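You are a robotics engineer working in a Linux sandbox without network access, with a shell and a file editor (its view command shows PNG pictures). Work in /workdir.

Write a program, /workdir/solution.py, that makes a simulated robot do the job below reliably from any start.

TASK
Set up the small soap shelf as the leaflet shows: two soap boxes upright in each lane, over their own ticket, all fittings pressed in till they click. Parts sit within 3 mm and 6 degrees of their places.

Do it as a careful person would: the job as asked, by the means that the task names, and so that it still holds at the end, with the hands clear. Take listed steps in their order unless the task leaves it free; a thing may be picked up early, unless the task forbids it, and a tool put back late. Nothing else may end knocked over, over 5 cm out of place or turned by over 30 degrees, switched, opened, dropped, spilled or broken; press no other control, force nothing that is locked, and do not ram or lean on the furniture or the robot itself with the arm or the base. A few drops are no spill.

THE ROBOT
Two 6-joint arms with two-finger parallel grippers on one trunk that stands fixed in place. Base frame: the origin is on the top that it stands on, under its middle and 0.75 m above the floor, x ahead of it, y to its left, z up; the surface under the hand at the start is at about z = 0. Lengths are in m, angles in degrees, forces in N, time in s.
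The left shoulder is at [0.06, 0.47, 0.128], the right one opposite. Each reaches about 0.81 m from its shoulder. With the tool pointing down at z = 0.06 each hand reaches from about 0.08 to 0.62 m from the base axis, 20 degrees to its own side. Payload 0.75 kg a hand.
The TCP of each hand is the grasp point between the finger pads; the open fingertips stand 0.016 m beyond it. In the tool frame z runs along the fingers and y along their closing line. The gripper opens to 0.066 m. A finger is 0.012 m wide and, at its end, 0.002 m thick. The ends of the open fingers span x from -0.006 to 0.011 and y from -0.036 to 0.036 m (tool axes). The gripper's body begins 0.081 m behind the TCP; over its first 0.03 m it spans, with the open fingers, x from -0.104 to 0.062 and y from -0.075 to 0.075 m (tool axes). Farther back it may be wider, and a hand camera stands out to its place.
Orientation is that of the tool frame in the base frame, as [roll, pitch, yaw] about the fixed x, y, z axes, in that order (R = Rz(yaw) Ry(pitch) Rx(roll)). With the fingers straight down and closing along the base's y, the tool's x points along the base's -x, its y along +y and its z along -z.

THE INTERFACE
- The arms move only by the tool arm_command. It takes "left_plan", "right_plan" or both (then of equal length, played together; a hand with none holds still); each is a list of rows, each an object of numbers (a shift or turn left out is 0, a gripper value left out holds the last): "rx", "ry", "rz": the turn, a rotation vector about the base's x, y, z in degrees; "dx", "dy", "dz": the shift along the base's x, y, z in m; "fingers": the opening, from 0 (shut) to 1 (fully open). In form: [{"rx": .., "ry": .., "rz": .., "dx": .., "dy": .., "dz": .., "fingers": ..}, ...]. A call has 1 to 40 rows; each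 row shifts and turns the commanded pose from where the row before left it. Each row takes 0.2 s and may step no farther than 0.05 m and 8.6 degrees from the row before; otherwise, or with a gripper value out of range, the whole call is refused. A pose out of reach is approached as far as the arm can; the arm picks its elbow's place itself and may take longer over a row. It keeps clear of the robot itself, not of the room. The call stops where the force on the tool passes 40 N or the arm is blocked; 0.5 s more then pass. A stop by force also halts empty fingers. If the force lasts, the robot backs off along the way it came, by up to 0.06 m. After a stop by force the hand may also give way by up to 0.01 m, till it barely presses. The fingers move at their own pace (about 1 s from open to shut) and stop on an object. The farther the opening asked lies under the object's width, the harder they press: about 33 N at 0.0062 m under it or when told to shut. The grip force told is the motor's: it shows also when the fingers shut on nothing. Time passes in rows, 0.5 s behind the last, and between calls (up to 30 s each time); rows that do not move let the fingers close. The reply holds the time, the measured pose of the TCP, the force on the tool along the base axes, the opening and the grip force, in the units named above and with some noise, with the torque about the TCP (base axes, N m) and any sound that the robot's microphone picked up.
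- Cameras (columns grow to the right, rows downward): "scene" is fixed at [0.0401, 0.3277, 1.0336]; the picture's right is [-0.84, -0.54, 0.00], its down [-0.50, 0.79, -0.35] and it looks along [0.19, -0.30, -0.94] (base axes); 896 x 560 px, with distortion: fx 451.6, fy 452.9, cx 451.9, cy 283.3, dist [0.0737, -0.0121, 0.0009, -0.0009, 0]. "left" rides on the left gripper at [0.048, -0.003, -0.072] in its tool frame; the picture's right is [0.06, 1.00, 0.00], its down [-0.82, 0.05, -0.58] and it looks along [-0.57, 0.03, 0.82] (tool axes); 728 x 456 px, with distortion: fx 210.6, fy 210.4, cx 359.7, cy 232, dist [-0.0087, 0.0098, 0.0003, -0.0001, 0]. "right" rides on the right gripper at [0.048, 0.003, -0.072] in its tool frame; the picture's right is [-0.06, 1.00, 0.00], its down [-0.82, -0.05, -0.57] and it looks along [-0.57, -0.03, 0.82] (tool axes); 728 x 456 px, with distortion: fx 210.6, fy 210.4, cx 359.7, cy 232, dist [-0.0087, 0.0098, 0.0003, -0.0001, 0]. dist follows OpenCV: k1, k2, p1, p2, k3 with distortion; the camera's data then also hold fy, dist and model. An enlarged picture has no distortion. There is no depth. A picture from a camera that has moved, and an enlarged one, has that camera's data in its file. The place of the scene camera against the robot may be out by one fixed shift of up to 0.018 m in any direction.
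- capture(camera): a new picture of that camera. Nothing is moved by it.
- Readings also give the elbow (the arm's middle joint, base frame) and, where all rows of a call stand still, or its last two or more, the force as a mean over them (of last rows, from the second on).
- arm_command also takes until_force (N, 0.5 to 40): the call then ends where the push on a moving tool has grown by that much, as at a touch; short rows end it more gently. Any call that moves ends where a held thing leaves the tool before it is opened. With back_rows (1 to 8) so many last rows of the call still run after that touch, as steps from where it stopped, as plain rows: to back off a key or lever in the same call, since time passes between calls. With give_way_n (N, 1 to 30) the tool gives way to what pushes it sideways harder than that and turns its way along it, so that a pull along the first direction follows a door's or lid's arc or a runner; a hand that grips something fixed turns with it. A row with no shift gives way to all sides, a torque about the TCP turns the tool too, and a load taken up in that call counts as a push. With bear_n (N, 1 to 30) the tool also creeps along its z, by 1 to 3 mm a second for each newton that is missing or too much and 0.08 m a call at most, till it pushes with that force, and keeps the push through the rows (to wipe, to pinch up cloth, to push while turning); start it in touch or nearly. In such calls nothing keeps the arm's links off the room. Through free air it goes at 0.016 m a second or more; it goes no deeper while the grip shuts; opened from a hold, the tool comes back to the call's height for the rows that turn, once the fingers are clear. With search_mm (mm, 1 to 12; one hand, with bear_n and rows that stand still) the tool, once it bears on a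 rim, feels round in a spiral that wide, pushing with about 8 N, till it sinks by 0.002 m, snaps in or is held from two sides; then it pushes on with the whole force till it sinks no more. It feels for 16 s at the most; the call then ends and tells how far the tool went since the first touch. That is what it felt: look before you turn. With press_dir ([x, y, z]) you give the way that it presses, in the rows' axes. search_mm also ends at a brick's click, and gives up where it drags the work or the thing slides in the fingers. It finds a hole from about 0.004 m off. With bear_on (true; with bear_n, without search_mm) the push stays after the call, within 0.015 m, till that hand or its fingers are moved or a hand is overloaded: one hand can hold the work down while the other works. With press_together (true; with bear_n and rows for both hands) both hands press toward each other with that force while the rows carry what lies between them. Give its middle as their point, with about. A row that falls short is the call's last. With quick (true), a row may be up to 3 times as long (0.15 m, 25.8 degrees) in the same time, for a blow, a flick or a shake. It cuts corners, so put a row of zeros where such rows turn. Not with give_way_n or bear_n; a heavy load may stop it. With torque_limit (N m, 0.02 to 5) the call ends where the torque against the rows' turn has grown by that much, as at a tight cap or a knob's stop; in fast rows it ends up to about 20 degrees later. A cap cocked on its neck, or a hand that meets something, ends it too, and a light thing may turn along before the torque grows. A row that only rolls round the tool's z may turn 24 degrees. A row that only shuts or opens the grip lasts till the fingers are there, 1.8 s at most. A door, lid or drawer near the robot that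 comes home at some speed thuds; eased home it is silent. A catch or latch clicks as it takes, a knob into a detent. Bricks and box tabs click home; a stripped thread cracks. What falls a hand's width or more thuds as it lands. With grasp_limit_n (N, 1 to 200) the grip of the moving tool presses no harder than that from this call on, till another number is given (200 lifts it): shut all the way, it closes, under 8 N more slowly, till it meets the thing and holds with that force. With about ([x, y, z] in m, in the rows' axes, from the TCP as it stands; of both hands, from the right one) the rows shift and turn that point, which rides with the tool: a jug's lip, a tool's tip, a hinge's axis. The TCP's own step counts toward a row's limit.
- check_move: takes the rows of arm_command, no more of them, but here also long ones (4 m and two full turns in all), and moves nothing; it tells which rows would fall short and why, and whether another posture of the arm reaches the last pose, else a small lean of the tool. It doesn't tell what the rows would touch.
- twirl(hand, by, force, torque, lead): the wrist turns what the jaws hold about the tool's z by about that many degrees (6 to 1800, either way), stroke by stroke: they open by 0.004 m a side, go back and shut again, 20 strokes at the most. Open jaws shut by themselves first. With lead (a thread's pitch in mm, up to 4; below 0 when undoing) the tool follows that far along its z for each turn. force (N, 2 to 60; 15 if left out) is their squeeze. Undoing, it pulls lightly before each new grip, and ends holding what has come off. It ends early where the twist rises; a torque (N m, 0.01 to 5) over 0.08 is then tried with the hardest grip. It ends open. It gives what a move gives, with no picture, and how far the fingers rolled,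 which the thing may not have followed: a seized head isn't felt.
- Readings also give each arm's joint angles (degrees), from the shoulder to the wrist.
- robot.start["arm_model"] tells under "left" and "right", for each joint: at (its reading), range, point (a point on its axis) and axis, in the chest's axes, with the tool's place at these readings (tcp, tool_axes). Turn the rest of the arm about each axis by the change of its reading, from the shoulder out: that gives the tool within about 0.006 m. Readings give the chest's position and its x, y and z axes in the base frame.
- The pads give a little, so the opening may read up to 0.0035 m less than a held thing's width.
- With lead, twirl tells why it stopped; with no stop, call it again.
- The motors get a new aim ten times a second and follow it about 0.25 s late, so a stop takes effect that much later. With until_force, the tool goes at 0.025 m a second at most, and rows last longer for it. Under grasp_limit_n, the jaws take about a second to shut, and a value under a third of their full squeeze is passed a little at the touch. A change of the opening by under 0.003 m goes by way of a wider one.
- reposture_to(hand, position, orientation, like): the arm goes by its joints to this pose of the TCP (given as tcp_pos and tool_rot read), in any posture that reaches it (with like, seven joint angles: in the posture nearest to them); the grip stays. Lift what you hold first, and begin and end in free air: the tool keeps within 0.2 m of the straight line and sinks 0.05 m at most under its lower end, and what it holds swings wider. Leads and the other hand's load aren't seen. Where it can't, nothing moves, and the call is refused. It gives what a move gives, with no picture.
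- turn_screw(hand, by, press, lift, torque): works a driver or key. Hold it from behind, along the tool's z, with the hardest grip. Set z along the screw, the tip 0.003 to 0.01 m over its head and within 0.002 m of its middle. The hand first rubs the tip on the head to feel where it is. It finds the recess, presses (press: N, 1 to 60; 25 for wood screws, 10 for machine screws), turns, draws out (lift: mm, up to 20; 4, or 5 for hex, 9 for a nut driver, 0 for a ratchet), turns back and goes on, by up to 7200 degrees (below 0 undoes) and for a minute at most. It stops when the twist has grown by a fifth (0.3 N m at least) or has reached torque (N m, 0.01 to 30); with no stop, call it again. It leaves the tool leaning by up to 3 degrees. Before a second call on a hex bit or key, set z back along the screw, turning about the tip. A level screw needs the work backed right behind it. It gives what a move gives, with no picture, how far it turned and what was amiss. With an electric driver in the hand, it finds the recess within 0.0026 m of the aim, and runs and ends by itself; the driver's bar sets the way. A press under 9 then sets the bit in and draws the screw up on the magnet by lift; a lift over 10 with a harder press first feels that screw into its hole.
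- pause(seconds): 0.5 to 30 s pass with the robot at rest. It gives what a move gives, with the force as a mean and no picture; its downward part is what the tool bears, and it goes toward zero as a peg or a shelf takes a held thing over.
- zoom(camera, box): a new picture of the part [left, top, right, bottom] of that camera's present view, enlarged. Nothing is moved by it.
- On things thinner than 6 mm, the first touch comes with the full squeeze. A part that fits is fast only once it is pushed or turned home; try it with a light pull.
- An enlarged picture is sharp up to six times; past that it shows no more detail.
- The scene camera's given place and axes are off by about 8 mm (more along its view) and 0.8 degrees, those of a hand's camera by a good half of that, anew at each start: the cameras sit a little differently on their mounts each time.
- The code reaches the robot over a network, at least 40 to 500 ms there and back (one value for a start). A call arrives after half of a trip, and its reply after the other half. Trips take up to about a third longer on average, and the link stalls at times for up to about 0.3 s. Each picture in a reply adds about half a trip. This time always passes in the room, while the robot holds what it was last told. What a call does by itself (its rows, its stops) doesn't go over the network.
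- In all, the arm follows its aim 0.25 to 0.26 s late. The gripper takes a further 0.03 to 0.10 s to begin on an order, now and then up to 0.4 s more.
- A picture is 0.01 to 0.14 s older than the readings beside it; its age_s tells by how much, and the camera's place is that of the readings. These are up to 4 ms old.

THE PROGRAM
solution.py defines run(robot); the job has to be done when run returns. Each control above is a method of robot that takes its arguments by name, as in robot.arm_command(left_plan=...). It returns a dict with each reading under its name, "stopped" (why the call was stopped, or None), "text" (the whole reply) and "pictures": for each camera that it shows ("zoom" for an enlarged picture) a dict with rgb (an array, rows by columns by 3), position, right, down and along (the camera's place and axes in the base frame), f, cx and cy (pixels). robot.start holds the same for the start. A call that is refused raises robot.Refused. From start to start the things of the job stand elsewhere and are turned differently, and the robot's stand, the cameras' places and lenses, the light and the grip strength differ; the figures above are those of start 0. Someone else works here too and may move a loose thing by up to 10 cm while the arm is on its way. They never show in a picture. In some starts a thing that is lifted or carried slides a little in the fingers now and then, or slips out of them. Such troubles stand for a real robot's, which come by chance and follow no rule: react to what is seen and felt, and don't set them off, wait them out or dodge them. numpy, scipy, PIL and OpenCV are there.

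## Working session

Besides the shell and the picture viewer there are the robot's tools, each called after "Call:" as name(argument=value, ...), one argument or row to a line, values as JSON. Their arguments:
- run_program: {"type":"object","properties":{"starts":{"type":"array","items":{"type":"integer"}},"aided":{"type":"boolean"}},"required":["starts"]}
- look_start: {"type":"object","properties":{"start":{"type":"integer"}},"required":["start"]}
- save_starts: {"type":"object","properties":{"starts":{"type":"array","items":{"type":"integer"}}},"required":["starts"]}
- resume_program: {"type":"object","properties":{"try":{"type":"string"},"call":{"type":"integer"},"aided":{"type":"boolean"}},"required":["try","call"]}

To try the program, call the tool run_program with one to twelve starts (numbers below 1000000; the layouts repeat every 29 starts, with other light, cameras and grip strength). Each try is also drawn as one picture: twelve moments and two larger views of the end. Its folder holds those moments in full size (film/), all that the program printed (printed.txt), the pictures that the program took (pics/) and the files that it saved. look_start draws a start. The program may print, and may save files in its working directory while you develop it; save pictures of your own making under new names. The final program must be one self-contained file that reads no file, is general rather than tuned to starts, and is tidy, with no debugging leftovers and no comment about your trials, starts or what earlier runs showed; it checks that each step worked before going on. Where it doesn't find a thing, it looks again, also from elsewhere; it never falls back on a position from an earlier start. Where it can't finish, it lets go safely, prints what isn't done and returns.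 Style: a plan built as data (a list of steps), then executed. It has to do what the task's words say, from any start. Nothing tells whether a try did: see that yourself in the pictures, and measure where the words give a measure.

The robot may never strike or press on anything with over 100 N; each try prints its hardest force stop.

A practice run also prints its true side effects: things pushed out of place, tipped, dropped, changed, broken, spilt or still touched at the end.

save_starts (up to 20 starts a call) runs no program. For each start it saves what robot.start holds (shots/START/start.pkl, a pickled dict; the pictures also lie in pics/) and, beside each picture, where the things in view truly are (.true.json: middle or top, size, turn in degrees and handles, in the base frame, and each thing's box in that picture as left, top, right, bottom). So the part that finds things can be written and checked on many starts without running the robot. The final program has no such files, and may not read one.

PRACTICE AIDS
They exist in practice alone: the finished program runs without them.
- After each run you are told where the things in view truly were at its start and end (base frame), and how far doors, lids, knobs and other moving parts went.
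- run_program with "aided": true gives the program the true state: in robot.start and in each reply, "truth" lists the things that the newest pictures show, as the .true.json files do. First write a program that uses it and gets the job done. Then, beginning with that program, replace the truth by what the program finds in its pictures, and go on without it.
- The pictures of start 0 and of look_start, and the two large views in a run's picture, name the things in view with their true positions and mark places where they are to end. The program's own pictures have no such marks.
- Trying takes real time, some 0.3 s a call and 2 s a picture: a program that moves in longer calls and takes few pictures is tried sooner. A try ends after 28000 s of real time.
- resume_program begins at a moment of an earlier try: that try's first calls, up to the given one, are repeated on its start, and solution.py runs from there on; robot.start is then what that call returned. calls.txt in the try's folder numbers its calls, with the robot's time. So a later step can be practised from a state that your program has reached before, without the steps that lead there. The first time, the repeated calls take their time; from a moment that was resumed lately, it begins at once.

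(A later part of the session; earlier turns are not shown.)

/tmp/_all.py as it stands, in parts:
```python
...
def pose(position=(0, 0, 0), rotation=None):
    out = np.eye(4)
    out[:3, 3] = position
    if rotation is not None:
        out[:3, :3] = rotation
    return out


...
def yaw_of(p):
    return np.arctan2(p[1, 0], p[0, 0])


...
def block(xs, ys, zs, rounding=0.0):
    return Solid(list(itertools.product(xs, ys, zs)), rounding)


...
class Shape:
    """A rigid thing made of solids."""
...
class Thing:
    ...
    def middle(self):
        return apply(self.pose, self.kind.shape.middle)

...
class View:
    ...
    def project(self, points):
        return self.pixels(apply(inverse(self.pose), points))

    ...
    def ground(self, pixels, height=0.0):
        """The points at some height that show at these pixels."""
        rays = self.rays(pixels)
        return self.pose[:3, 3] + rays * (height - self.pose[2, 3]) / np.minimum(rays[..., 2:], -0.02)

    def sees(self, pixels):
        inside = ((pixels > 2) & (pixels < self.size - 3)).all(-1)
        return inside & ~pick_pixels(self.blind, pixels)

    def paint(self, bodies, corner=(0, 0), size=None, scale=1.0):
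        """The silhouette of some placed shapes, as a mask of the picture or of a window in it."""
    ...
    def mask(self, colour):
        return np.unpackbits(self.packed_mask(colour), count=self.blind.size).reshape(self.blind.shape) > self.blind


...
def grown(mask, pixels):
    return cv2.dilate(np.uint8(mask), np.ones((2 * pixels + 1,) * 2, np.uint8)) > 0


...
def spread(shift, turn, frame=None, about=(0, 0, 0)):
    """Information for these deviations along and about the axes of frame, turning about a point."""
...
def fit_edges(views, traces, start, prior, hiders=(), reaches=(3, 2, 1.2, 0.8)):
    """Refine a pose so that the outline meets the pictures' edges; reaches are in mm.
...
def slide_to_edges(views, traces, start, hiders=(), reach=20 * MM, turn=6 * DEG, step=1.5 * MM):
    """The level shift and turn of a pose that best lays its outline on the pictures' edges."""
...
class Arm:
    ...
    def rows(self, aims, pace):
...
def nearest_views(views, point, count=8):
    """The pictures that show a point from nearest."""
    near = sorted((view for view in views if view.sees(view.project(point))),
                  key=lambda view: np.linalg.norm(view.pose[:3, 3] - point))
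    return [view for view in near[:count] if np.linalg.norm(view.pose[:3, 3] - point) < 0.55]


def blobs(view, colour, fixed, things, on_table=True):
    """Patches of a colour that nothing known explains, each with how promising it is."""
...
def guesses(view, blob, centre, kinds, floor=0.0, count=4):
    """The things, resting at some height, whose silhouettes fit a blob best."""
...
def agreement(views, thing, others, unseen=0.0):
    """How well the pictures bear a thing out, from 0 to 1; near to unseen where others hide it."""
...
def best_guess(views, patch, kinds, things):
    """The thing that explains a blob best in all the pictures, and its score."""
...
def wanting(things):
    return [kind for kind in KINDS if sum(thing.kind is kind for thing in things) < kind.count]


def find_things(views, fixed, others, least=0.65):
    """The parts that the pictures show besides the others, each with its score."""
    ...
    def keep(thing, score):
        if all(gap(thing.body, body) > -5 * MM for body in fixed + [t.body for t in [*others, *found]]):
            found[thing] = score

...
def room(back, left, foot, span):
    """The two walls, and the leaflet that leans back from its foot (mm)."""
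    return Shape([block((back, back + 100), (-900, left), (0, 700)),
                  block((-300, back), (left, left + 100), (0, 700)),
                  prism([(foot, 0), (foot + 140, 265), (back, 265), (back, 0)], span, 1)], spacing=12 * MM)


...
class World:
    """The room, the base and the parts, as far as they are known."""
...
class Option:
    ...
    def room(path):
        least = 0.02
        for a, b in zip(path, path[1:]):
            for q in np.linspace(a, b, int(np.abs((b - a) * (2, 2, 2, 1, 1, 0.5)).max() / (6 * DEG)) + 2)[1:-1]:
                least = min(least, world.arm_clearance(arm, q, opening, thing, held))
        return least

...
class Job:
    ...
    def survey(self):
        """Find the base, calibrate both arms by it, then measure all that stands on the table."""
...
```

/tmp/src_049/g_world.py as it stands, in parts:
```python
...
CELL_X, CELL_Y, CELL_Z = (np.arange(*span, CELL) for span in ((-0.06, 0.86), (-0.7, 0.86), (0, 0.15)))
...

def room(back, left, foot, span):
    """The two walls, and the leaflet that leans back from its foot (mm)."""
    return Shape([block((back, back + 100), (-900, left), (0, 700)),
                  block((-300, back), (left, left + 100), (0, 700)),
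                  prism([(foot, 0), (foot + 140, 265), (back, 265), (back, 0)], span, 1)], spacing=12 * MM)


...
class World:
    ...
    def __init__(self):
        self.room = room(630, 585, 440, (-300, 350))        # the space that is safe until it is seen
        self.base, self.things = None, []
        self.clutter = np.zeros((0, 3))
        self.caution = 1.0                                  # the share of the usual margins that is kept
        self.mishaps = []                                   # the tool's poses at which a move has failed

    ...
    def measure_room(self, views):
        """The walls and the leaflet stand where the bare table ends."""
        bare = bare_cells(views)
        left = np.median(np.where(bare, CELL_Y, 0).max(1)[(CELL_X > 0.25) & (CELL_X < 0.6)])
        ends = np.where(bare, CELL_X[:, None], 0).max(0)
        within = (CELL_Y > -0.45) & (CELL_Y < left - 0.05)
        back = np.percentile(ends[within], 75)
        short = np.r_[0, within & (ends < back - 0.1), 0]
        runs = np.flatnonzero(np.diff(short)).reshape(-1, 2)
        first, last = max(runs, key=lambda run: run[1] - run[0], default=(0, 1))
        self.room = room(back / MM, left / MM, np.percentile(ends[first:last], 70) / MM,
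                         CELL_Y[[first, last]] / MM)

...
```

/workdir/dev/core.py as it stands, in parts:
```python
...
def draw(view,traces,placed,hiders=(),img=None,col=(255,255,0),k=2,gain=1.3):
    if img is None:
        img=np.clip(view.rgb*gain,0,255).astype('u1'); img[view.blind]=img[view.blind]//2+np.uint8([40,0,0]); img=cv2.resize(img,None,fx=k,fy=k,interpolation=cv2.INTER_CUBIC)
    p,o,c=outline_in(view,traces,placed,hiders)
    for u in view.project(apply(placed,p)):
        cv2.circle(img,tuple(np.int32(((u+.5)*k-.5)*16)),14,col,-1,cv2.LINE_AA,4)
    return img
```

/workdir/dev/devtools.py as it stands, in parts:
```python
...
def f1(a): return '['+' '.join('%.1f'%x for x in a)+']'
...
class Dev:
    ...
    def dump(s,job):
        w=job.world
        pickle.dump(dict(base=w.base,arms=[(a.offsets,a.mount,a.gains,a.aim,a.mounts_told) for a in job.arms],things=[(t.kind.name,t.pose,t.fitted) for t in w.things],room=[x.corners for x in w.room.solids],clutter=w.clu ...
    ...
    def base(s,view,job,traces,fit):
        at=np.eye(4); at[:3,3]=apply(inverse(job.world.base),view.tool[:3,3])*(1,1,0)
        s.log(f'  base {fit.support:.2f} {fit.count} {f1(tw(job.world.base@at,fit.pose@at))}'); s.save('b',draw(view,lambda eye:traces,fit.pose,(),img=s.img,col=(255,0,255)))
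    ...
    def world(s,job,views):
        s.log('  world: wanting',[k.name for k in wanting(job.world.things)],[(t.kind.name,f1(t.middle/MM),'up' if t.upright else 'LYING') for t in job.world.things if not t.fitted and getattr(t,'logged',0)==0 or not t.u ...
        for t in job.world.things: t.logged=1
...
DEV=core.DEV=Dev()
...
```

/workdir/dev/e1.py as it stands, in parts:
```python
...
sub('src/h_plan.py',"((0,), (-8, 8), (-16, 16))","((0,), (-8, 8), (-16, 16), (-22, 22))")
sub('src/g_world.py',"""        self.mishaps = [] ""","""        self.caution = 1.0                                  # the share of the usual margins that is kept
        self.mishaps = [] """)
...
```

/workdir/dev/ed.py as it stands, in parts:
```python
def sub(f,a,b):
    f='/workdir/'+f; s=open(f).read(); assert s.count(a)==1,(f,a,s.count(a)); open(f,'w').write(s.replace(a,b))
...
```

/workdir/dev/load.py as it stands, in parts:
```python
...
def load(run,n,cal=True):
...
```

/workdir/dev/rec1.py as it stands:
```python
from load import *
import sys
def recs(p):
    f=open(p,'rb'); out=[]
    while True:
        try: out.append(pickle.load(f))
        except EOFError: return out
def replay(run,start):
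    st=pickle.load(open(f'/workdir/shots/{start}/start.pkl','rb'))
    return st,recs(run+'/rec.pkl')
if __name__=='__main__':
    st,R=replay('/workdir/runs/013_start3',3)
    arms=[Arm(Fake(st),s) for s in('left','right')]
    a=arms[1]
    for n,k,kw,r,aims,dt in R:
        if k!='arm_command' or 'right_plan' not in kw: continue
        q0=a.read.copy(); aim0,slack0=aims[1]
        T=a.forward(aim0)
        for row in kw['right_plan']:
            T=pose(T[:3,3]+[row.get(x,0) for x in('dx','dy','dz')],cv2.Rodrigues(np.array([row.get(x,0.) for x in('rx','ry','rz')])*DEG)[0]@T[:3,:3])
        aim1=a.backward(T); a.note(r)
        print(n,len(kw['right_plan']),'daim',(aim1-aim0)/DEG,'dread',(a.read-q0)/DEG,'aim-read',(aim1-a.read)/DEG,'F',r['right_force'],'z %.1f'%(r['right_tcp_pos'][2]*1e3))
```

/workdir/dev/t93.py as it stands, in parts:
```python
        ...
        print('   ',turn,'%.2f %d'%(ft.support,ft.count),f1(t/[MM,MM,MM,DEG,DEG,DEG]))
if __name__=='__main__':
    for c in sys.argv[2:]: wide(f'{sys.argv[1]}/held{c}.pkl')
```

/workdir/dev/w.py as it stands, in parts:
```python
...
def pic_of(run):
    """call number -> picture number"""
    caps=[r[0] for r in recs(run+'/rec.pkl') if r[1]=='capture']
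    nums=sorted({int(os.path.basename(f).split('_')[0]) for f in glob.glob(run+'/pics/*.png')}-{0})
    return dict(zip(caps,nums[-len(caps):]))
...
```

```bash
cd /workdir/dev; cat > replay.py <<'E'
from w import *
import re as _re
class Replay:
    "plays a run's replies back, whatever is asked"
    Refused=Exception
    def __init__(s,run):
        s.run=run; s.R=recs(run+'/rec.pkl'); s.P=pic_of(run); s.i=0
        s.start=pickle.load(open('/workdir/shots/0/start.pkl','rb'))
        for side in('left','right'): s.start['pictures'][side]=pic(f'{run}/pics/000_{side}')
    def next(s,kind):
        while s.R[s.i][1]!=kind: s.i+=1
        s.i+=1; return s.R[s.i-1]
    def capture(s,camera):
        n,k,kw,r,*_=s.next('capture'); assert kw['camera']==camera
        return dict(r,pictures={camera:pic(f'{s.run}/pics/{s.P[n]:03d}_{camera}')},text='')
    def arm_command(s,**kw):
        if s.R[s.i][1]=='capture': return dict(s.last,text='')
        s.last=s.next('arm_command')[3]; return dict(s.last,text='')
def surveyed(run,find=True):
    "job after the survey, and its views"
    import os; os.chdir('/tmp'); job=Job(Replay(run)); DEV.job=job; keep={}
    orig=core.find_things
    def spy(views,*a,**k):
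        keep['views']=views; return orig(views,*a,**k) if find else {}
    core.find_things=spy
    try: job.survey()
    finally: core.find_things=orig; os.chdir('/workdir/dev')
    return job,keep['views']
E
cat > t95.py <<'E'
from replay import *
run='/workdir/runs/049_start'+sys.argv[1]; at=np.array([float(x) for x in sys.argv[2:4]]+[23])*MM
t0=time.time(); job,views=surveyed(run); W=job.world; print(time.time()-t0,len(views),[k.name for k in wanting(W.things)],W.base[:2,3],yaw_of(W.base)/DEG)
for t in W.things:
    if t.kind is DIVIDER: print(f1(t.middle/MM),yaw_of(t.pose)/DEG,t.upright)
print([s.corners.min(0).round(3) for s in W.room.solids],[s.corners.max(0).round(3) for s in W.room.solids])
ims=[]
for v in nearest_views(views,at,8):
    u=np.int32(v.project(at)); im=np.uint8(np.clip(v.rgb*1.2,0,255)); m=im.copy(); m[v.mask('white')]=(255,255,0); m[v.mask('table')]//=3
    for _,_,b,c in blobs(v,'white',W.fixed,[]): m[b]=(255,0,0)
    c=lambda a:cv2.getRectSubPix(a,(180,180),tuple(map(float,u)))
    ims.append(np.vstack([c(im),c(m)])); print(np.linalg.norm(v.pose[:3,3]-at).round(2),end=' ')
cv2.imwrite('/tmp/sheet.png',np.hstack(ims)[:,:,::-1])
pickle.dump(0,open('/tmp/x','wb'))
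E
python3 t95.py 27 256 450
```

```text
57.18374300003052 38 [] [ 0.33 -0.  ] -90.64310414550549
[457.9 418.3 23.0] 132.0 True
[293.6 375.8 23.0] 90.00000000000001 True
[304.1 307.4 23.0] 90.0 True
[618.5 -717.5 4.7] -88.5 False
[array([ 0.7, -0.9,  0. ]), array([-0.3,  0.6,  0. ]), array([ 0.5, -0.2,  0. ])] [array([0.8, 0.6, 0.7]), array([0.7, 0.7, 0.7]), array([0.7 , 0.23, 0.27])]
0.3 0.34 0.35 0.39 0.44 0.48 
```

View /tmp/sheet.png

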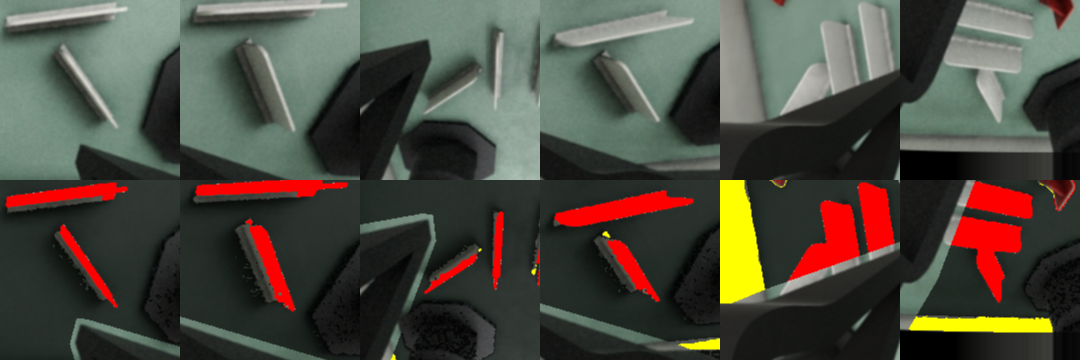

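```bash
cd /workdir/dev; cat > t96.py <<'E'
from replay import *
from multiprocessing import Pool
def one(run):
    out='/tmp/sv_'+os.path.basename(run)+'.pkl'
    if os.path.exists(out): return
    try: job,views=surveyed(run,False)
    except Exception as e: print(run,repr(e)); return
    for v in views: v.arm=None; v.raw=cv2.imencode('.png',v.raw)[1]; v.blind=np.packbits(v.blind)
    pickle.dump((job.world.base,job.world.room,views),open(out,'wb'))
def cached(name):
    base,room,views=pickle.load(open(f'/tmp/sv_{name}.pkl','rb')); W=World(); W.base,W.room=base,room
    for v in views: v.raw=cv2.imdecode(v.raw,1); v.blind=np.unpackbits(v.blind,count=v.raw[...,0].size).reshape(v.raw.shape[:2])>0
    return W,views
if __name__=='__main__':
    with Pool(2) as p: p.map(one,sorted(glob.glob('/workdir/runs/04[379]_*')+glob.glob('/workdir/runs/037_*')),1)
E
time python3 t96.py; ls /tmp/sv_* | wc -l; du -sh /tmp/sv_049_start27.pkl; df -h /tmp | tail -1
```

```text
33
17M	/tmp/sv_049_start27.pkl
/dev/vda        252G  8.6G   73G  11% /
real	6m15.694s
user	12m1.522s
sys	0m2.766s
```

```bash
cd /workdir/dev; cat > t97.py <<'E'
from t96 import *
def ev(f):
    name=f[8:-4]; W,views=cached(name); t0=time.time(); F=find_things(views,W.fixed,[])
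    s=f"{name} {time.time()-t0:.0f}s want {[k.name for k in wanting(list(F))]} extra {[k.name for k in KINDS if sum(t.kind is k for t in F)>k.count]} "+' '.join(f"{t.kind.name}{np.int32(t.middle[:2]/MM)}{'' if t.upright else 'LYING'}={sc:.2f}" for t,sc in F.items() if sc<=SURE or not t.upright)
    print(s,flush=True); return name,[(t.kind.name,t.pose,sc) for t,sc in F.items()]
if __name__=='__main__':
    with Pool(2) as p: R=dict(p.map(ev,sorted(glob.glob('/tmp/sv_*'+(sys.argv[2] if len(sys.argv)>2 else '')+'.pkl')),1))
    pickle.dump(R,open(sys.argv[1],'wb'))
E
(time python3 t97.py /tmp/found0.pkl) > /tmp/t97.log 2>&1 &
sleep 570; cat /tmp/t97.log
```

```text
037_start39 37s want [] extra [] olive ticket[ 420 -213]=0.85
037_start36 41s want [] extra [] divider[305 356]=0.85 divider[344 309]=0.85
037_start40 39s want [] extra [] 
037_start42 39s want [] extra [] olive ticket[ 356 -357]=0.77
037_start43 36s want [] extra [] 
037_start45 39s want [] extra [] divider[292 504]=0.84
037_start47 41s want [] extra [] olive ticket[ 447 -114]=0.82
037_start48 41s want [] extra [] olive ticket[ 543 -319]=0.83
043_start47 38s want [] extra [] olive ticket[ 447 -115]=0.83
043_start58 33s want [] extra [] back stop[162 339]LYING=0.95
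043_start60 39s want [] extra [] olive ticket[ 280 -159]=0.86
043_start59 41s want [] extra [] divider[268 541]=0.80
043_start61 44s want [] extra [] olive ticket[504  -3]=0.83
043_start62 43s want [] extra [] front fence[611 305]=0.85 flag[ 420 -209]=0.82 olive ticket[ 504 -216]=0.82 divider[298 461]=0.76
043_start63 39s want [] extra [] divider[231 479]=0.84
043_start64 52s want [] extra [] lavender box[ 187 -337]=0.84 olive box[ 187 -177]=0.82 lavender box[ 453 -195]=0.82 olive ticket[518 -36]=0.82 flag[ 290 -269]=0.78
047_start65 37s want [] extra [] divider[344 308]=0.85 divider[305 356]=0.84
047_start66 35s want [] extra [] olive ticket[166 -64]=0.78
047_start67 41s want [] extra [] 
047_start68 34s want [] extra [] 
047_start69 39s want [] extra [] 
047_start70 41s want [] extra [] 
047_start71 39s want [] extra [] olive ticket[ 355 -356]=0.74
047_start72 37s want [] extra [] divider[229 374]=0.86 divider[504 516]=0.85
049_start20 39s want [] extra [] olive box[ 131 -289]=0.85 olive ticket[478 -57]=0.84
049_start21 40s want [] extra [] olive box[  77 -223]=0.84
049_start22 40s want [] extra [] back stop[661 321]=0.82
049_start23 36s want ['divider'] extra [] front fence[621 397]=0.82 divider[261 635]=0.72
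```

```bash
cd /workdir/dev; sleep 100; tail -9 /tmp/t97.log; cat > t98.py <<'E'
from t96 import *
W,views=cached(sys.argv[1]); at=np.array([float(x) for x in sys.argv[2:4]]+[23])*MM
F=pickle.load(open('/tmp/found0.pkl','rb'))[sys.argv[1]]; things=[Thing(KIND[k],p) for k,p,s in F if np.linalg.norm(p[:2,3]-at[:2])>.04 and not (k=='divider' and s<SURE)]
patches=[p for v in views for p in blobs(v,'white',W.fixed,[]) if np.linalg.norm(p[1].ground(p[3],.02)-at)<.07]
for pr,v,b,c in sorted(patches,key=lambda p:-p[0]):
    print('patch %.2f'%pr,f1(v.ground(c,.02)/MM),b.sum(),'covered %.2f'%grown(v.paint([t.body for t in things]),3)[b].mean())
    for t in guesses(v,b,c,[DIVIDER]):
        near=nearest_views(views,t.middle); a0=agreement(near,t,things); m0=t.middle; y0=yaw_of(t.pose)/DEG
        for reach,turn,step in((21,12,3),(9,3,1.5)): t.pose=slide_to_edges(near,t.kind.traces,t.pose,(),reach*MM,turn*DEG,step*MM)
        print('    ',f1(m0/MM),round(y0),t.upright,'%.2f'%a0,'->',f1(t.middle/MM),round(yaw_of(t.pose)/DEG),'%.2f'%agreement(near,t,things))
ims=[]
for v in nearest_views(views,at,8):
    u=np.int32(v.project(at)); im=np.uint8(np.clip(v.rgb*1.2,0,255)); m=im.copy(); m[v.mask('white')]=(255,255,0); m[v.mask('table')]//=3
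    for _,_,b,c in blobs(v,'white',W.fixed,[]): m[b]=(255,0,0)
    c=lambda a:cv2.getRectSubPix(a,(180,180),tuple(map(float,u)))
    ims.append(np.vstack([c(im),c(m)]))
cv2.imwrite('/tmp/sheet.png',np.hstack(ims)[:,:,::-1])
E
python3 t98.py 049_start27 256 450; python3 t98.py 049_start23 214 569
```

```text
049_start25 36s want [] extra [] front fence[574 392]=0.86 lavender box[ 162 -313]=0.86 divider[ 79 167]=0.85
049_start24 36s want [] extra [] divider[388 480]=0.84 olive ticket[ 519 -351]=0.83
049_start26 33s want [] extra [] 
049_start27 35s want [] extra [] olive ticket[ 448 -171]=0.83 divider[ 618 -717]LYING=0.79
049_start28 30s want [] extra [] divider[292 499]=0.83

real	10m54.750s
user	21m4.636s
sys	0m1.373s
patch 0.12 [260.5 442.9 20.0] 722 covered 0.00
     [254.2 451.3 23.0] 36 True 0.61 -> [256.1 450.9 23.0] 40 0.68
patch -0.02 [278.8 402.3 20.0] 2717 covered 0.71
     [288.2 377.8 23.0] 84 True 0.01 -> [292.6 376.5 23.0] 90 0.00
     [278.0 397.6 4.7] -96 False 0.04 -> [289.9 392.6 4.7] -88 0.03
     [279.9 403.9 4.7] 84 False 0.05 -> [292.8 393.0 4.7] 92 0.03
     [260.0 430.9 4.7] 12 False 0.23 -> [253.1 426.1 4.7] 3 0.21
patch -0.02 [255.2 445.0 20.0] 1257 covered 0.00
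     [253.0 453.3 23.0] 36 True 0.61 -> [254.8 450.9 23.0] 40 0.67
patch -0.07 [250.4 448.1 20.0] 393 covered 0.00
     [249.1 450.2 23.0] 48 True 0.48 -> [256.4 450.6 23.0] 40 0.67
patch -0.14 [252.8 448.1 20.0] 888 covered 0.00
     [237.4 460.0 23.0] 48 True 0.43 -> [255.5 449.9 23.0] 40 0.64
patch -0.14 [296.0 400.1 20.0] 2614 covered 0.73
     [295.3 396.4 23.0] 60 True 0.14 -> [300.4 404.3 23.0] 55 0.27
     [298.9 413.6 4.7] -120 False 0.13 -> [296.5 395.4 4.7] -105 0.07
     [292.6 425.6 4.7] 24 False 0.14 -> [314.7 426.5 4.7] 9 0.02
     [302.0 407.7 4.7] 72 False 0.09 -> [293.3 393.3 4.7] 87 0.04
patch -0.03 [264.1 546.1 20.0] 475 covered 0.00
patch -0.11 [266.4 554.4 20.0] 155 covered 0.00
```

View /tmp/sheet.png

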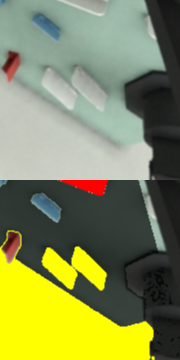

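```bash
cd /workdir/dev; cat > t99.py <<'E'
from t96 import *
F=pickle.load(open('/tmp/found0.pkl','rb'))
def cover(views,pts,far=.42):
    return sum((v.sees(v.project(pts+(0,0,.02)))&v.sees(v.project(pts+(0,0,.045)))&(np.linalg.norm(pts-v.pose[:3,3],axis=-1)<far)).astype(int) for v in views)
def show(views,path='/tmp/sheet.png'):
    c=cover(views,CELLS); img=cv2.applyColorMap(np.uint8(np.clip(c,0,6)*42),cv2.COLORMAP_VIRIDIS)[::-1,::-1]; k=4; img=cv2.resize(img,None,fx=k,fy=k,interpolation=cv2.INTER_NEAREST)
    P=lambda p:(int((CELL_Y[-1]-p[1])/CELL*k),int((CELL_X[-1]-p[0])/CELL*k))
    for n,L in F.items():
        for kind,p,s in L: cv2.circle(img,P(p[:3,3]),3,(255,255,255) if kind=='divider' else (0,0,255),-1)
    for y in(-.47,.47): cv2.circle(img,P((.06,y)),int(.1/CELL*k),(0,0,0),2)
    for a in np.arange(-.7,.9,.1): cv2.putText(img,'%.1f'%a,(2,P((a,0))[1]),0,.4,(255,255,255)); cv2.putText(img,'%.1f'%a,(P((0,a))[0],12),0,.4,(255,255,255))
    cv2.imwrite(path,img)
if __name__=='__main__':
    W,views=cached('049_start23'); show(views[:26])
    print(sorted(round(cached(n)[0].room.solids[1].corners[:,1].min()*1000) for n in list(F)[::2]))
E
python3 t99.py
```

```text
[600, 600, 605, 605, 605, 605, 615, 615, 650, 655, 655, 655, 655, 655, 655, 655, 755]
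```

View /tmp/sheet.png

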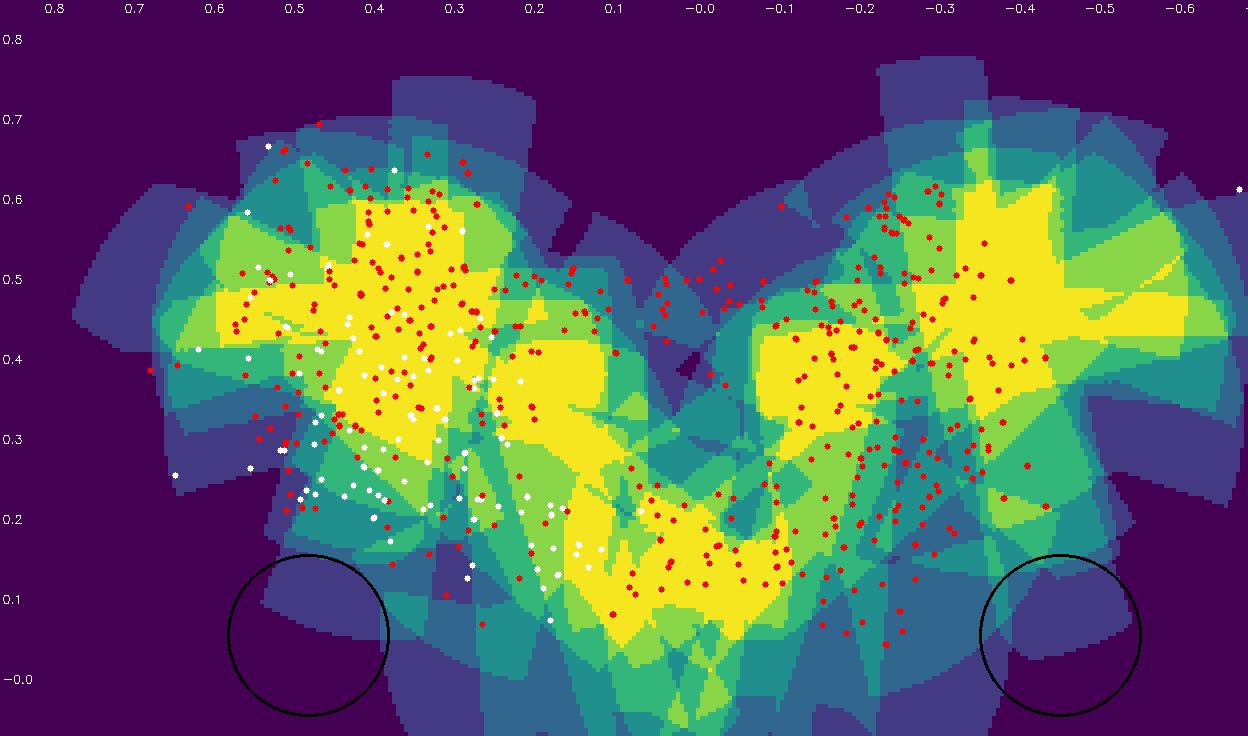

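```bash
cd /workdir/dev; grep -n -i "stop\|TROUBLE" ../runs/043_start58/log.txt | cut -c1-200 | head; cat > t100.py <<'E'
from t96 import *
F=pickle.load(open('/tmp/found0.pkl','rb')); rows=[]
for name,x,y in(('043_start58',162,339),('049_start27',618,-717)):
    W,views=cached(name); at=np.array([x,y,20])*MM; k,p,s=min(F[name],key=lambda f:np.linalg.norm(f[1][:3,3]-at)); ims=[]
    for v in nearest_views(views,at,6):
        im=draw(v,KIND[k].traces,p); ims.append(cv2.getRectSubPix(im,(240,240),tuple(map(float,v.project(at)*2)))); print(np.linalg.norm(v.pose[:3,3]-at).round(2),end=' ')
    print(); rows.append(np.hstack(ims+[0*ims[0]]*(6-len(ims))))
cv2.imwrite('/tmp/sheet.png',np.vstack(rows)[:,:,::-1])
E
python3 t100.py
```

```text
258:#16 call 396 t=469 the back stop at -84, 44.4 mm on the base left RELAY to [500.0 340.0 0.0] from [162.7 339.0 14.0] tips (0, 7.5, 29) slant 40/50
271:#17 call 414 t=764 the back stop at -84, 44.4 mm on the base left final from [500.0 340.0 28.0] tips (0, 7.5, 29) slant 0/0
286:#18 call 431 t=795 the back stop at 0, 44.4 mm on the base left final from [331.2 436.9 28.0] tips (0, 9, 37) slant 15/15
307:#19 call 454 t=833 the back stop at 84, 44.4 mm on the base left RELAY to [140.0 -60.0 0.0] from [111.2 296.6 28.0] tips (0, 7.5, 29) slant 30/30
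320:#20 call 471 t=736 the back stop at 84, 44.4 mm on the base right final from [140.0 -60.0 28.0] tips (0, 7.5, 29) slant 0/0
416:  inspect the back stop at -84, 44.4 mm on the base 0.97
417:  inspect the back stop at 0, 44.4 mm on the base 0.98
418:  inspect the back stop at 84, 44.4 mm on the base 1.0
0.33 0.33 0.35 0.39 0.4 0.44 
0.43 0.47 0.5 0.51 0.51 
```

View /tmp/sheet.png

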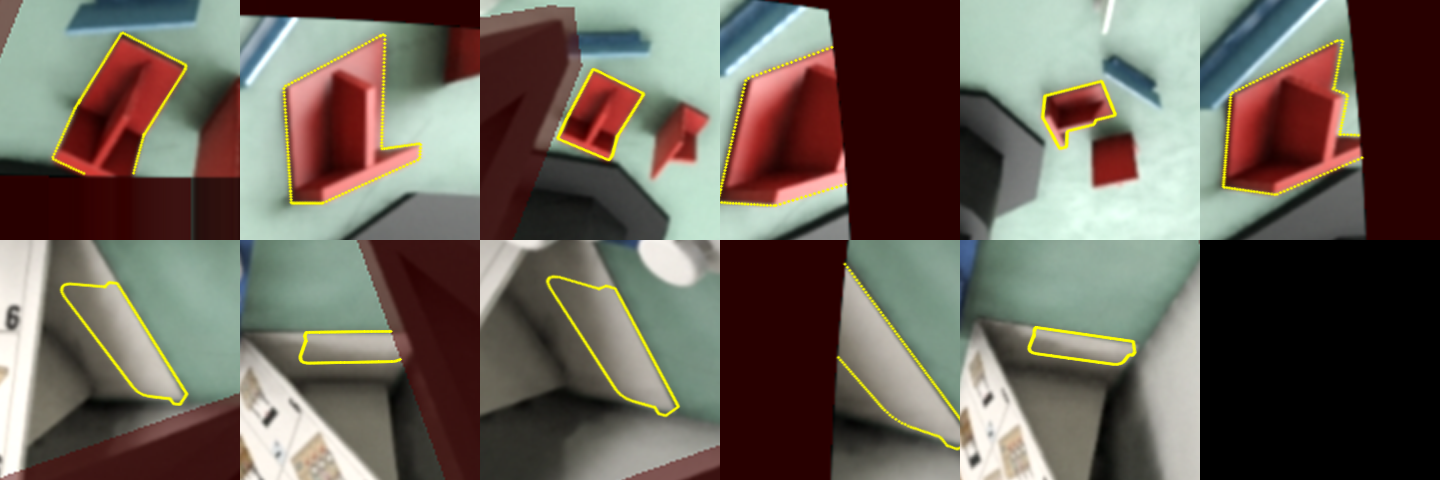

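```bash
cd /workdir/dev; cat > t101.py <<'E'
from t96 import *
F=pickle.load(open('/tmp/found0.pkl','rb'))
def ev(name):
    W,views=cached(name); sure=[Thing(KIND[k],p) for k,p,s in F[name] if s>SURE]; out=[]
    for colour in ('white',):
        patches=[p for v in views for p in blobs(v,colour,W.fixed,sure)]; tried=np.zeros((0,3))
        for _,v,b,c in sorted(patches,key=lambda p:-p[0]):
            at=v.ground(c,.02)
            if (np.linalg.norm(tried-at,axis=1)<.05).sum()>2: continue
            tried=np.vstack([tried,at]); sc,t=best_guess(views,(v,b,c),[k for k in KINDS if k.colour==colour],sure)
            if sc>.5:
                near=nearest_views(views,t.middle); fit=fit_edges(near,t.kind.traces,t.pose,spread(np.array((3,3,.5))*MM,np.array((.5,.5,3))*DEG,t.pose[:3,:3]),[o for o in sure if np.linalg.norm(o.middle-t.middle)<.2],(4,3,2))
                out.append((sc,fit.support,fit.count,len(near),t))
    seen=[]
    for sc,su,n,nv,t in sorted(out,key=lambda o:-o[0]):
        if all(np.linalg.norm(t.middle-m)>.03 or u!=t.upright for m,u in seen):
            seen.append((t.middle,t.upright)); print(name,np.int32(t.middle/MM),'up' if t.upright else 'LYING','%.2f %.2f'%(sc,su),n,nv,'missing',4-sum(x.kind is DIVIDER for x in sure),flush=True)
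if __name__=='__main__':
    with Pool(2) as p: p.map(ev,list(F),1)
E
time python3 t101.py
```

```text
037_start39 [ 618 -716    4] LYING 0.81 0.59 560 5 missing 0
037_start36 [305 355  23] up 0.85 0.78 1292 8 missing 2
037_start36 [344 309  23] up 0.85 0.87 1347 8 missing 2
037_start36 [ 641 -698   23] up 0.68 0.45 403 5 missing 2
037_start36 [ -72 -214    4] LYING 0.53 0.36 455 7 missing 2
037_start36 [ -55 -113   23] up 0.53 0.30 458 8 missing 2
037_start36 [-55 180  23] up 0.53 0.26 305 6 missing 2
037_start40 [ 647 -645   23] up 0.70 0.51 353 4 missing 0
037_start40 [-53 234  22] up 0.57 0.41 352 5 missing 0
037_start40 [ -53 -140   22] up 0.56 0.26 276 6 missing 0
037_start40 [-53 -56  23] up 0.50 0.25 291 6 missing 0
037_start42 [-56 222  23] up 0.62 0.45 302 4 missing 0
037_start42 [ 628 -691   23] up 0.60 0.26 230 5 missing 0
037_start42 [ -55 -176   23] up 0.60 0.44 444 5 missing 0
037_start42 [-55 143  23] up 0.56 0.33 408 6 missing 0
037_start42 [ -70 -146    4] LYING 0.50 0.39 444 6 missing 0
037_start43 [-64 371   4] LYING 0.64 0.40 228 3 missing 0
037_start45 [292 504  23] up 0.84 0.83 320 3 missing 1
037_start45 [ 650 -650   23] up 0.70 0.57 253 2 missing 1
037_start45 [-54 180  23] up 0.62 0.37 396 6 missing 1
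037_start45 [ -57 -202   23] up 0.57 0.38 465 6 missing 1
037_start45 [-70 232   4] LYING 0.51 0.37 414 7 missing 1
037_start47 [ 644 -697    4] LYING 0.80 0.60 465 4 missing 0
037_start47 [ 629 -683   23] up 0.75 0.51 396 4 missing 0
037_start47 [-114 -253    4] LYING 0.56 0.41 142 2 missing 0
037_start47 [-124  154    4] LYING 0.55 0.33 239 4 missing 0
037_start48 [ 679 -714    4] LYING 0.65 0.74 163 1 missing 0
037_start48 [ 635 -691   23] up 0.61 0.36 157 2 missing 0
037_start48 [-56 233  23] up 0.59 0.46 302 4 missing 0
037_start48 [-54 154  23] up 0.58 0.34 323 6 missing 0
037_start48 [ -57 -125   23] up 0.56 0.33 389 6 missing 0
043_start47 [ 645 -699    4] LYING 0.82 0.59 456 4 missing 0
043_start47 [ 629 -684   23] up 0.76 0.53 420 4 missing 0
043_start47 [-124  180    4] LYING 0.54 0.36 273 4 missing 0
043_start58 [ 615 -720    4] LYING 0.78 0.52 448 5 missing 0
043_start58 [ 590 -703   23] up 0.77 0.58 444 4 missing 0
043_start58 [-106 -137   23] up 0.56 0.33 220 4 missing 0
043_start59 [268 541  23] up 0.80 0.91 300 2 missing 1
043_start59 [ 648 -649   23] up 0.67 0.52 231 2 missing 1
043_start59 [-61 227  23] up 0.58 0.32 287 5 missing 1
043_start59 [ 580 -165    4] LYING 0.54 0.29 376 7 missing 1
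043_start59 [ -63 -103   23] up 0.52 0.23 261 7 missing 1
043_start60 [ 649 -647   23] up 0.76 0.58 240 2 missing 0
043_start60 [ 672 -659    4] LYING 0.72 0.52 215 2 missing 0
043_start60 [-61 350  23] up 0.67 0.47 562 6 missing 0
043_start60 [ -59 -212   23] up 0.55 0.32 507 8 missing 0
043_start60 [ -60 -172   23] up 0.51 0.32 540 8 missing 0
043_start60 [-60  92  23] up 0.50 0.34 495 8 missing 0
043_start61 [ 684 -663    4] LYING 0.70 0.55 245 2 missing 0
043_start61 [ 636 -647   23] up 0.64 0.51 283 3 missing 0
043_start61 [ -54 -143   23] up 0.55 0.34 393 6 missing 0
043_start61 [ -70 -144    4] LYING 0.54 0.30 338 6 missing 0
043_start61 [-74 231   4] LYING 0.53 0.42 335 5 missing 0
043_start61 [-57 -58  23] up 0.50 0.23 279 6 missing 0
043_start62 [298 461  23] up 0.76 0.72 795 6 missing 1
043_start62 [ 677 -679    4] LYING 0.71 0.36 162 2 missing 1
043_start62 [ 633 -662   23] up 0.55 0.37 157 2 missing 1
043_start62 [-47 250  23] up 0.55 0.40 419 6 missing 1
043_start62 [ -76 -380    4] LYING 0.52 0.26 118 2 missing 1
043_start62 [-49 -96  23] up 0.51 0.25 336 8 missing 1
043_start63 [231 479  23] up 0.84 0.66 976 7 missing 1
043_start63 [ 654 -645   23] up 0.71 0.50 287 3 missing 1
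043_start63 [ 622 -647   23] up 0.64 0.41 364 5 missing 1
043_start63 [ -71 -373    4] LYING 0.60 0.34 201 3 missing 1
043_start63 [ -69 -208    4] LYING 0.55 0.29 246 5 missing 1
043_start63 [-54 242  23] up 0.54 0.32 221 4 missing 1
043_start63 [-54 -83  23] up 0.51 0.25 291 7 missing 1
043_start64 [ 659 -652   23] up 0.69 0.42 230 3 missing 0
043_start64 [ -67 -244    4] LYING 0.50 0.48 249 3 missing 0
047_start65 [344 308  23] up 0.85 0.83 1325 8 missing 2
047_start65 [305 355  23] up 0.84 0.80 1372 8 missing 2
047_start65 [ 678 -717    4] LYING 0.68 0.59 308 3 missing 2
047_start65 [ -56 -373   23] up 0.62 0.46 262 3 missing 2
047_start65 [-71 367   4] LYING 0.62 0.47 267 3 missing 2
047_start65 [-56 -99  23] up 0.51 0.30 376 7 missing 2
047_start65 [-57 143  23] up 0.50 0.29 404 7 missing 2
047_start66 [ 619 -716    4] LYING 0.75 0.48 414 5 missing 0
047_start66 [-105 -191   23] up 0.61 0.52 175 3 missing 0
047_start66 [-103  369   23] up 0.59 0.50 264 3 missing 0
047_start66 [-120  190    4] LYING 0.58 0.42 247 3 missing 0
047_start66 [-104 -156   23] up 0.52 0.40 201 3 missing 0
047_start66 [-104  -38   23] up 0.51 0.26 328 6 missing 0
047_start68 [ 612 -716    4] LYING 0.79 0.57 564 5 missing 0
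047_start68 [-120  -72    4] LYING 0.53 0.28 396 8 missing 0
047_start68 [-118  167    4] LYING 0.52 0.44 221 3 missing 0
047_start67 [ 677 -564    4] LYING 0.73 0.46 282 3 missing 0
047_start67 [-49 353  23] up 0.60 0.36 318 4 missing 0
047_start67 [ -68 -387    4] LYING 0.55 0.41 184 2 missing 0
047_start69 [ 661 -647   23] up 0.72 0.58 258 2 missing 0
047_start69 [-53 243  23] up 0.59 0.38 315 5 missing 0
047_start69 [ -52 -136   23] up 0.56 0.33 336 6 missing 0
047_start69 [ -68 -374    4] LYING 0.55 0.38 171 2 missing 0
047_start70 [ 650 -649   23] up 0.73 0.51 297 3 missing 0
047_start70 [ 601 -648   23] up 0.63 0.41 396 5 missing 0
047_start70 [ -55 -142   23] up 0.59 0.32 376 7 missing 0
047_start70 [-69 310   4] LYING 0.58 0.25 111 2 missing 0
047_start70 [-71 234   4] LYING 0.58 0.37 362 6 missing 0
047_start70 [ -56 -241   23] up 0.57 0.46 237 3 missing 0
047_start70 [ -55 -181   23] up 0.55 0.31 252 5 missing 0
047_start70 [-55 117  23] up 0.52 0.37 416 6 missing 0
047_start70 [ -70 -399    4] LYING 0.51 0.30 134 2 missing 0
047_start70 [-55 -75  23] up 0.51 0.25 386 8 missing 0
047_start71 [ 676 -710    4] LYING 0.72 0.56 522 5 missing 0
047_start71 [-57 186  23] up 0.59 0.33 324 5 missing 0
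047_start71 [ -54 -127   23] up 0.57 0.36 434 7 missing 0
047_start71 [-56 148  23] up 0.55 0.32 375 6 missing 0
047_start71 [ -71 -102    4] LYING 0.54 0.35 473 7 missing 0
047_start71 [-54 -75  23] up 0.54 0.31 427 8 missing 0
047_start71 [ 615 -680   23] up 0.52 0.24 253 5 missing 0
047_start72 [229 374  23] up 0.86 0.79 1035 7 missing 2
047_start72 [504 516  23] up 0.85 0.85 1288 7 missing 2
047_start72 [ 677 -714    4] LYING 0.70 0.51 320 4 missing 2
047_start72 [ -67 -271    4] LYING 0.55 0.32 216 4 missing 2
047_start72 [ -51 -137   23] up 0.54 0.37 401 6 missing 2
047_start72 [ -63 -370    4] LYING 0.53 0.26 152 3 missing 2
047_start72 [-52 -72  23] up 0.51 0.31 415 7 missing 2
049_start20 [ 659 -644   23] up 0.72 0.58 256 2 missing 0
049_start20 [ -66 -371    4] LYING 0.56 0.42 187 2 missing 0
049_start21 [ 604 -643   23] up 0.74 0.62 392 4 missing 0
049_start21 [ 636 -657    4] LYING 0.73 0.62 264 2 missing 0
049_start21 [-104  -48   23] up 0.54 0.30 364 6 missing 0
049_start21 [548 -28  23] up 0.52 0.33 542 8 missing 0
049_start22 [ 659 -643   23] up 0.70 0.55 426 4 missing 0
049_start22 [-70 242   4] LYING 0.67 0.51 270 4 missing 0
049_start23 [261 635  23] up 0.72 0.99 138 1 missing 2
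049_start23 [-49 339  23] up 0.59 0.32 209 3 missing 2
049_start23 [ 676 -566    4] LYING 0.55 0.44 282 3 missing 2
049_start24 [388 480  23] up 0.84 0.73 1194 8 missing 1
049_start24 [ 668 -716    4] LYING 0.67 0.59 462 4 missing 1
049_start24 [ -61 -177   23] up 0.60 0.46 375 5 missing 1
049_start24 [-60 153  23] up 0.58 0.33 447 7 missing 1
049_start24 [-61 -75  23] up 0.56 0.30 374 8 missing 1
049_start24 [ -60 -139   23] up 0.55 0.37 409 6 missing 1
049_start24 [-75 215   4] LYING 0.51 0.30 345 6 missing 1
049_start25 [ 79 167  23] up 0.85 0.80 1189 8 missing 1
049_start25 [ 559 -602   23] up 0.75 0.48 454 5 missing 1
049_start25 [-145  -84   22] up 0.59 0.26 299 6 missing 1
049_start25 [ 474 -649    4] LYING 0.55 0.35 413 6 missing 1
049_start25 [-160 -122    4] LYING 0.52 0.32 333 6 missing 1
049_start26 [ 633 -703    4] LYING 0.79 0.62 580 5 missing 0
049_start26 [ 605 -687   23] up 0.77 0.47 384 4 missing 0
049_start26 [-124  365    4] LYING 0.63 0.39 194 3 missing 0
049_start26 [ 515 -715   23] up 0.54 0.25 260 5 missing 0
049_start26 [-122  204    4] LYING 0.52 0.39 170 2 missing 0
049_start27 [ 618 -717    4] LYING 0.79 0.60 588 5 missing 1
049_start27 [256 450  23] up 0.71 0.91 1005 6 missing 1
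049_start27 [-100  352   23] up 0.63 0.52 283 3 missing 1
049_start27 [-107 -194   22] up 0.60 0.41 182 3 missing 1
049_start27 [-121  -74    4] LYING 0.52 0.33 392 7 missing 1
049_start27 [-118  174    4] LYING 0.51 0.41 190 3 missing 1
049_start27 [ 497 -741   23] up 0.51 0.31 332 5 missing 1
049_start28 [292 499  23] up 0.83 0.67 596 5 missing 1
049_start28 [ 672 -668    4] LYING 0.71 0.51 224 2 missing 1
049_start28 [-49 365  23] up 0.68 0.49 411 4 missing 1
049_start28 [ 687 -655   23] up 0.65 0.54 272 3 missing 1
049_start28 [ 600 -656   23] up 0.59 0.49 260 3 missing 1
049_start28 [-53  90  23] up 0.54 0.37 521 8 missing 1
real	1m20.501s
user	2m38.627s
sys	0m0.543s
```

```bash
cd /workdir/dev; python3 - <<'E'
from ed import *
sub('src/g_world.py','''def room(back, left, foot, span):
    """The two walls, and the leaflet that leans back from its foot (mm)."""
    return Shape([block((back, back + 100), (-900, left), (0, 700)),
                  block((-300, back), (left, left + 100), (0, 700)),
''','''def room(near, right, back, left, foot, span):
    """The table's two free edges, the two walls, and the leaflet that leans back from its foot (mm)."""
    return Shape([block((-300, near), (-900, left), (0, 35)), block((-300, back), (-900, right), (0, 35)),
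                  block((back, back + 100), (-900, left), (0, 700)),
                  block((-300, back), (left, left + 100), (0, 700)),
''')
sub('src/g_world.py','''self.room = room(630, 585, 440, (-300, 350))        # the space that is safe until it is seen''',
'''self.room = room(-30, -600, 630, 585, 440, (-300, 350))     # what is safe until it is seen''')
sub('src/g_world.py','''        left = np.median(np.where(bare, CELL_Y, 0).max(1)[(CELL_X > 0.25) & (CELL_X < 0.6)])
        ends = np.where(bare, CELL_X[:, None], 0).max(0)
        within = (CELL_Y > -0.45) & (CELL_Y < left - 0.05)
''','''        across = np.where(bare, CELL_Y, 0)[(CELL_X > 0.25) & (CELL_X < 0.6)]
        right, left = np.percentile(across.min(1), 25) + 0.03, np.median(across.max(1))
        ends = np.where(bare, CELL_X[:, None], 0).max(0)
        within = (CELL_Y > -0.45) & (CELL_Y < left - 0.05)
        near = np.percentile(np.where(bare, CELL_X[:, None], 0).min(0)[within], 25) + 0.03
''')
sub('src/g_world.py','''        self.room = room(back / MM, left / MM, np.percentile(ends[first:last], 70) / MM,
                         CELL_Y[[first, last]] / MM)''','''        self.room = room(*np.array([near, right, back, left, np.percentile(ends[first:last], 70)]) / MM,
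                         CELL_Y[[first, last]] / MM)''')
E
sed -i 's/^def cached(name):/def cached(name,remeasure=True):/; s/^    return W,views/    if remeasure: W.measure_room(views)\n    return W,views/' t96.py
cat > t102.py <<'E'
from t96 import *
for f in sorted(glob.glob('/tmp/sv_*'))[::3]:
    W,views=cached(f[8:-4]); S=W.room.solids; print(f[8:-4],round(S[0].corners[:,0].max()/MM),round(S[1].corners[:,1].max()/MM),round(S[2].corners[:,0].min()/MM),round(S[3].corners[:,1].min()/MM),len(W.room.points))
E
python3 t102.py
```

```text
037_start36 -15 -670 745 605 2742
037_start42 -15 -670 740 605 2736
037_start47 -30 -670 685 615 2698
043_start58 -30 -660 700 600 2706
043_start61 -15 -660 745 655 2790
043_start64 -15 -665 745 660 2792
047_start67 -15 -560 745 755 2874
047_start70 -15 -660 750 650 2778
049_start20 -10 -660 745 655 2784
049_start23 -10 -565 750 750 2878
049_start26 -30 -670 690 605 2694
```

```bash
cd /workdir/dev; python3 - <<'E'
from ed import *
sub('src/g_world.py','np.percentile(across.min(1), 25) + 0.03','np.median(across.min(1)) + 0.06')
sub('src/g_world.py','near = np.percentile(np.where(bare, CELL_X[:, None], 0).min(0)[within], 25) + 0.03','near = np.median(np.where(bare, CELL_X[:, None], 0).min(0)[within]) + 0.02')
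E
time python3 t101.py
```

```text
037_start36 [305 355  23] up 0.85 0.78 1292 8 missing 2
037_start36 [344 309  23] up 0.85 0.87 1347 8 missing 2
037_start45 [292 504  23] up 0.84 0.83 320 3 missing 1
043_start59 [268 541  23] up 0.80 0.91 300 2 missing 1
043_start59 [ 580 -165    4] LYING 0.54 0.29 376 7 missing 1
043_start62 [298 461  23] up 0.76 0.72 795 6 missing 1
043_start63 [231 479  23] up 0.84 0.66 976 7 missing 1
047_start65 [344 308  23] up 0.85 0.83 1325 8 missing 2
047_start65 [305 355  23] up 0.84 0.80 1372 8 missing 2
047_start72 [229 374  23] up 0.86 0.79 1035 7 missing 2
047_start72 [504 516  23] up 0.85 0.85 1288 7 missing 2
049_start21 [548 -28  23] up 0.52 0.33 542 8 missing 0
049_start24 [388 480  23] up 0.84 0.73 1194 8 missing 1
049_start23 [261 635  23] up 0.72 0.99 138 1 missing 2
049_start25 [ 79 167  23] up 0.85 0.80 1189 8 missing 1
049_start27 [256 450  23] up 0.71 0.91 1005 6 missing 1
049_start28 [292 499  23] up 0.83 0.67 596 5 missing 1
real	0m50.115s
user	1m37.300s
sys	0m0.447s
```

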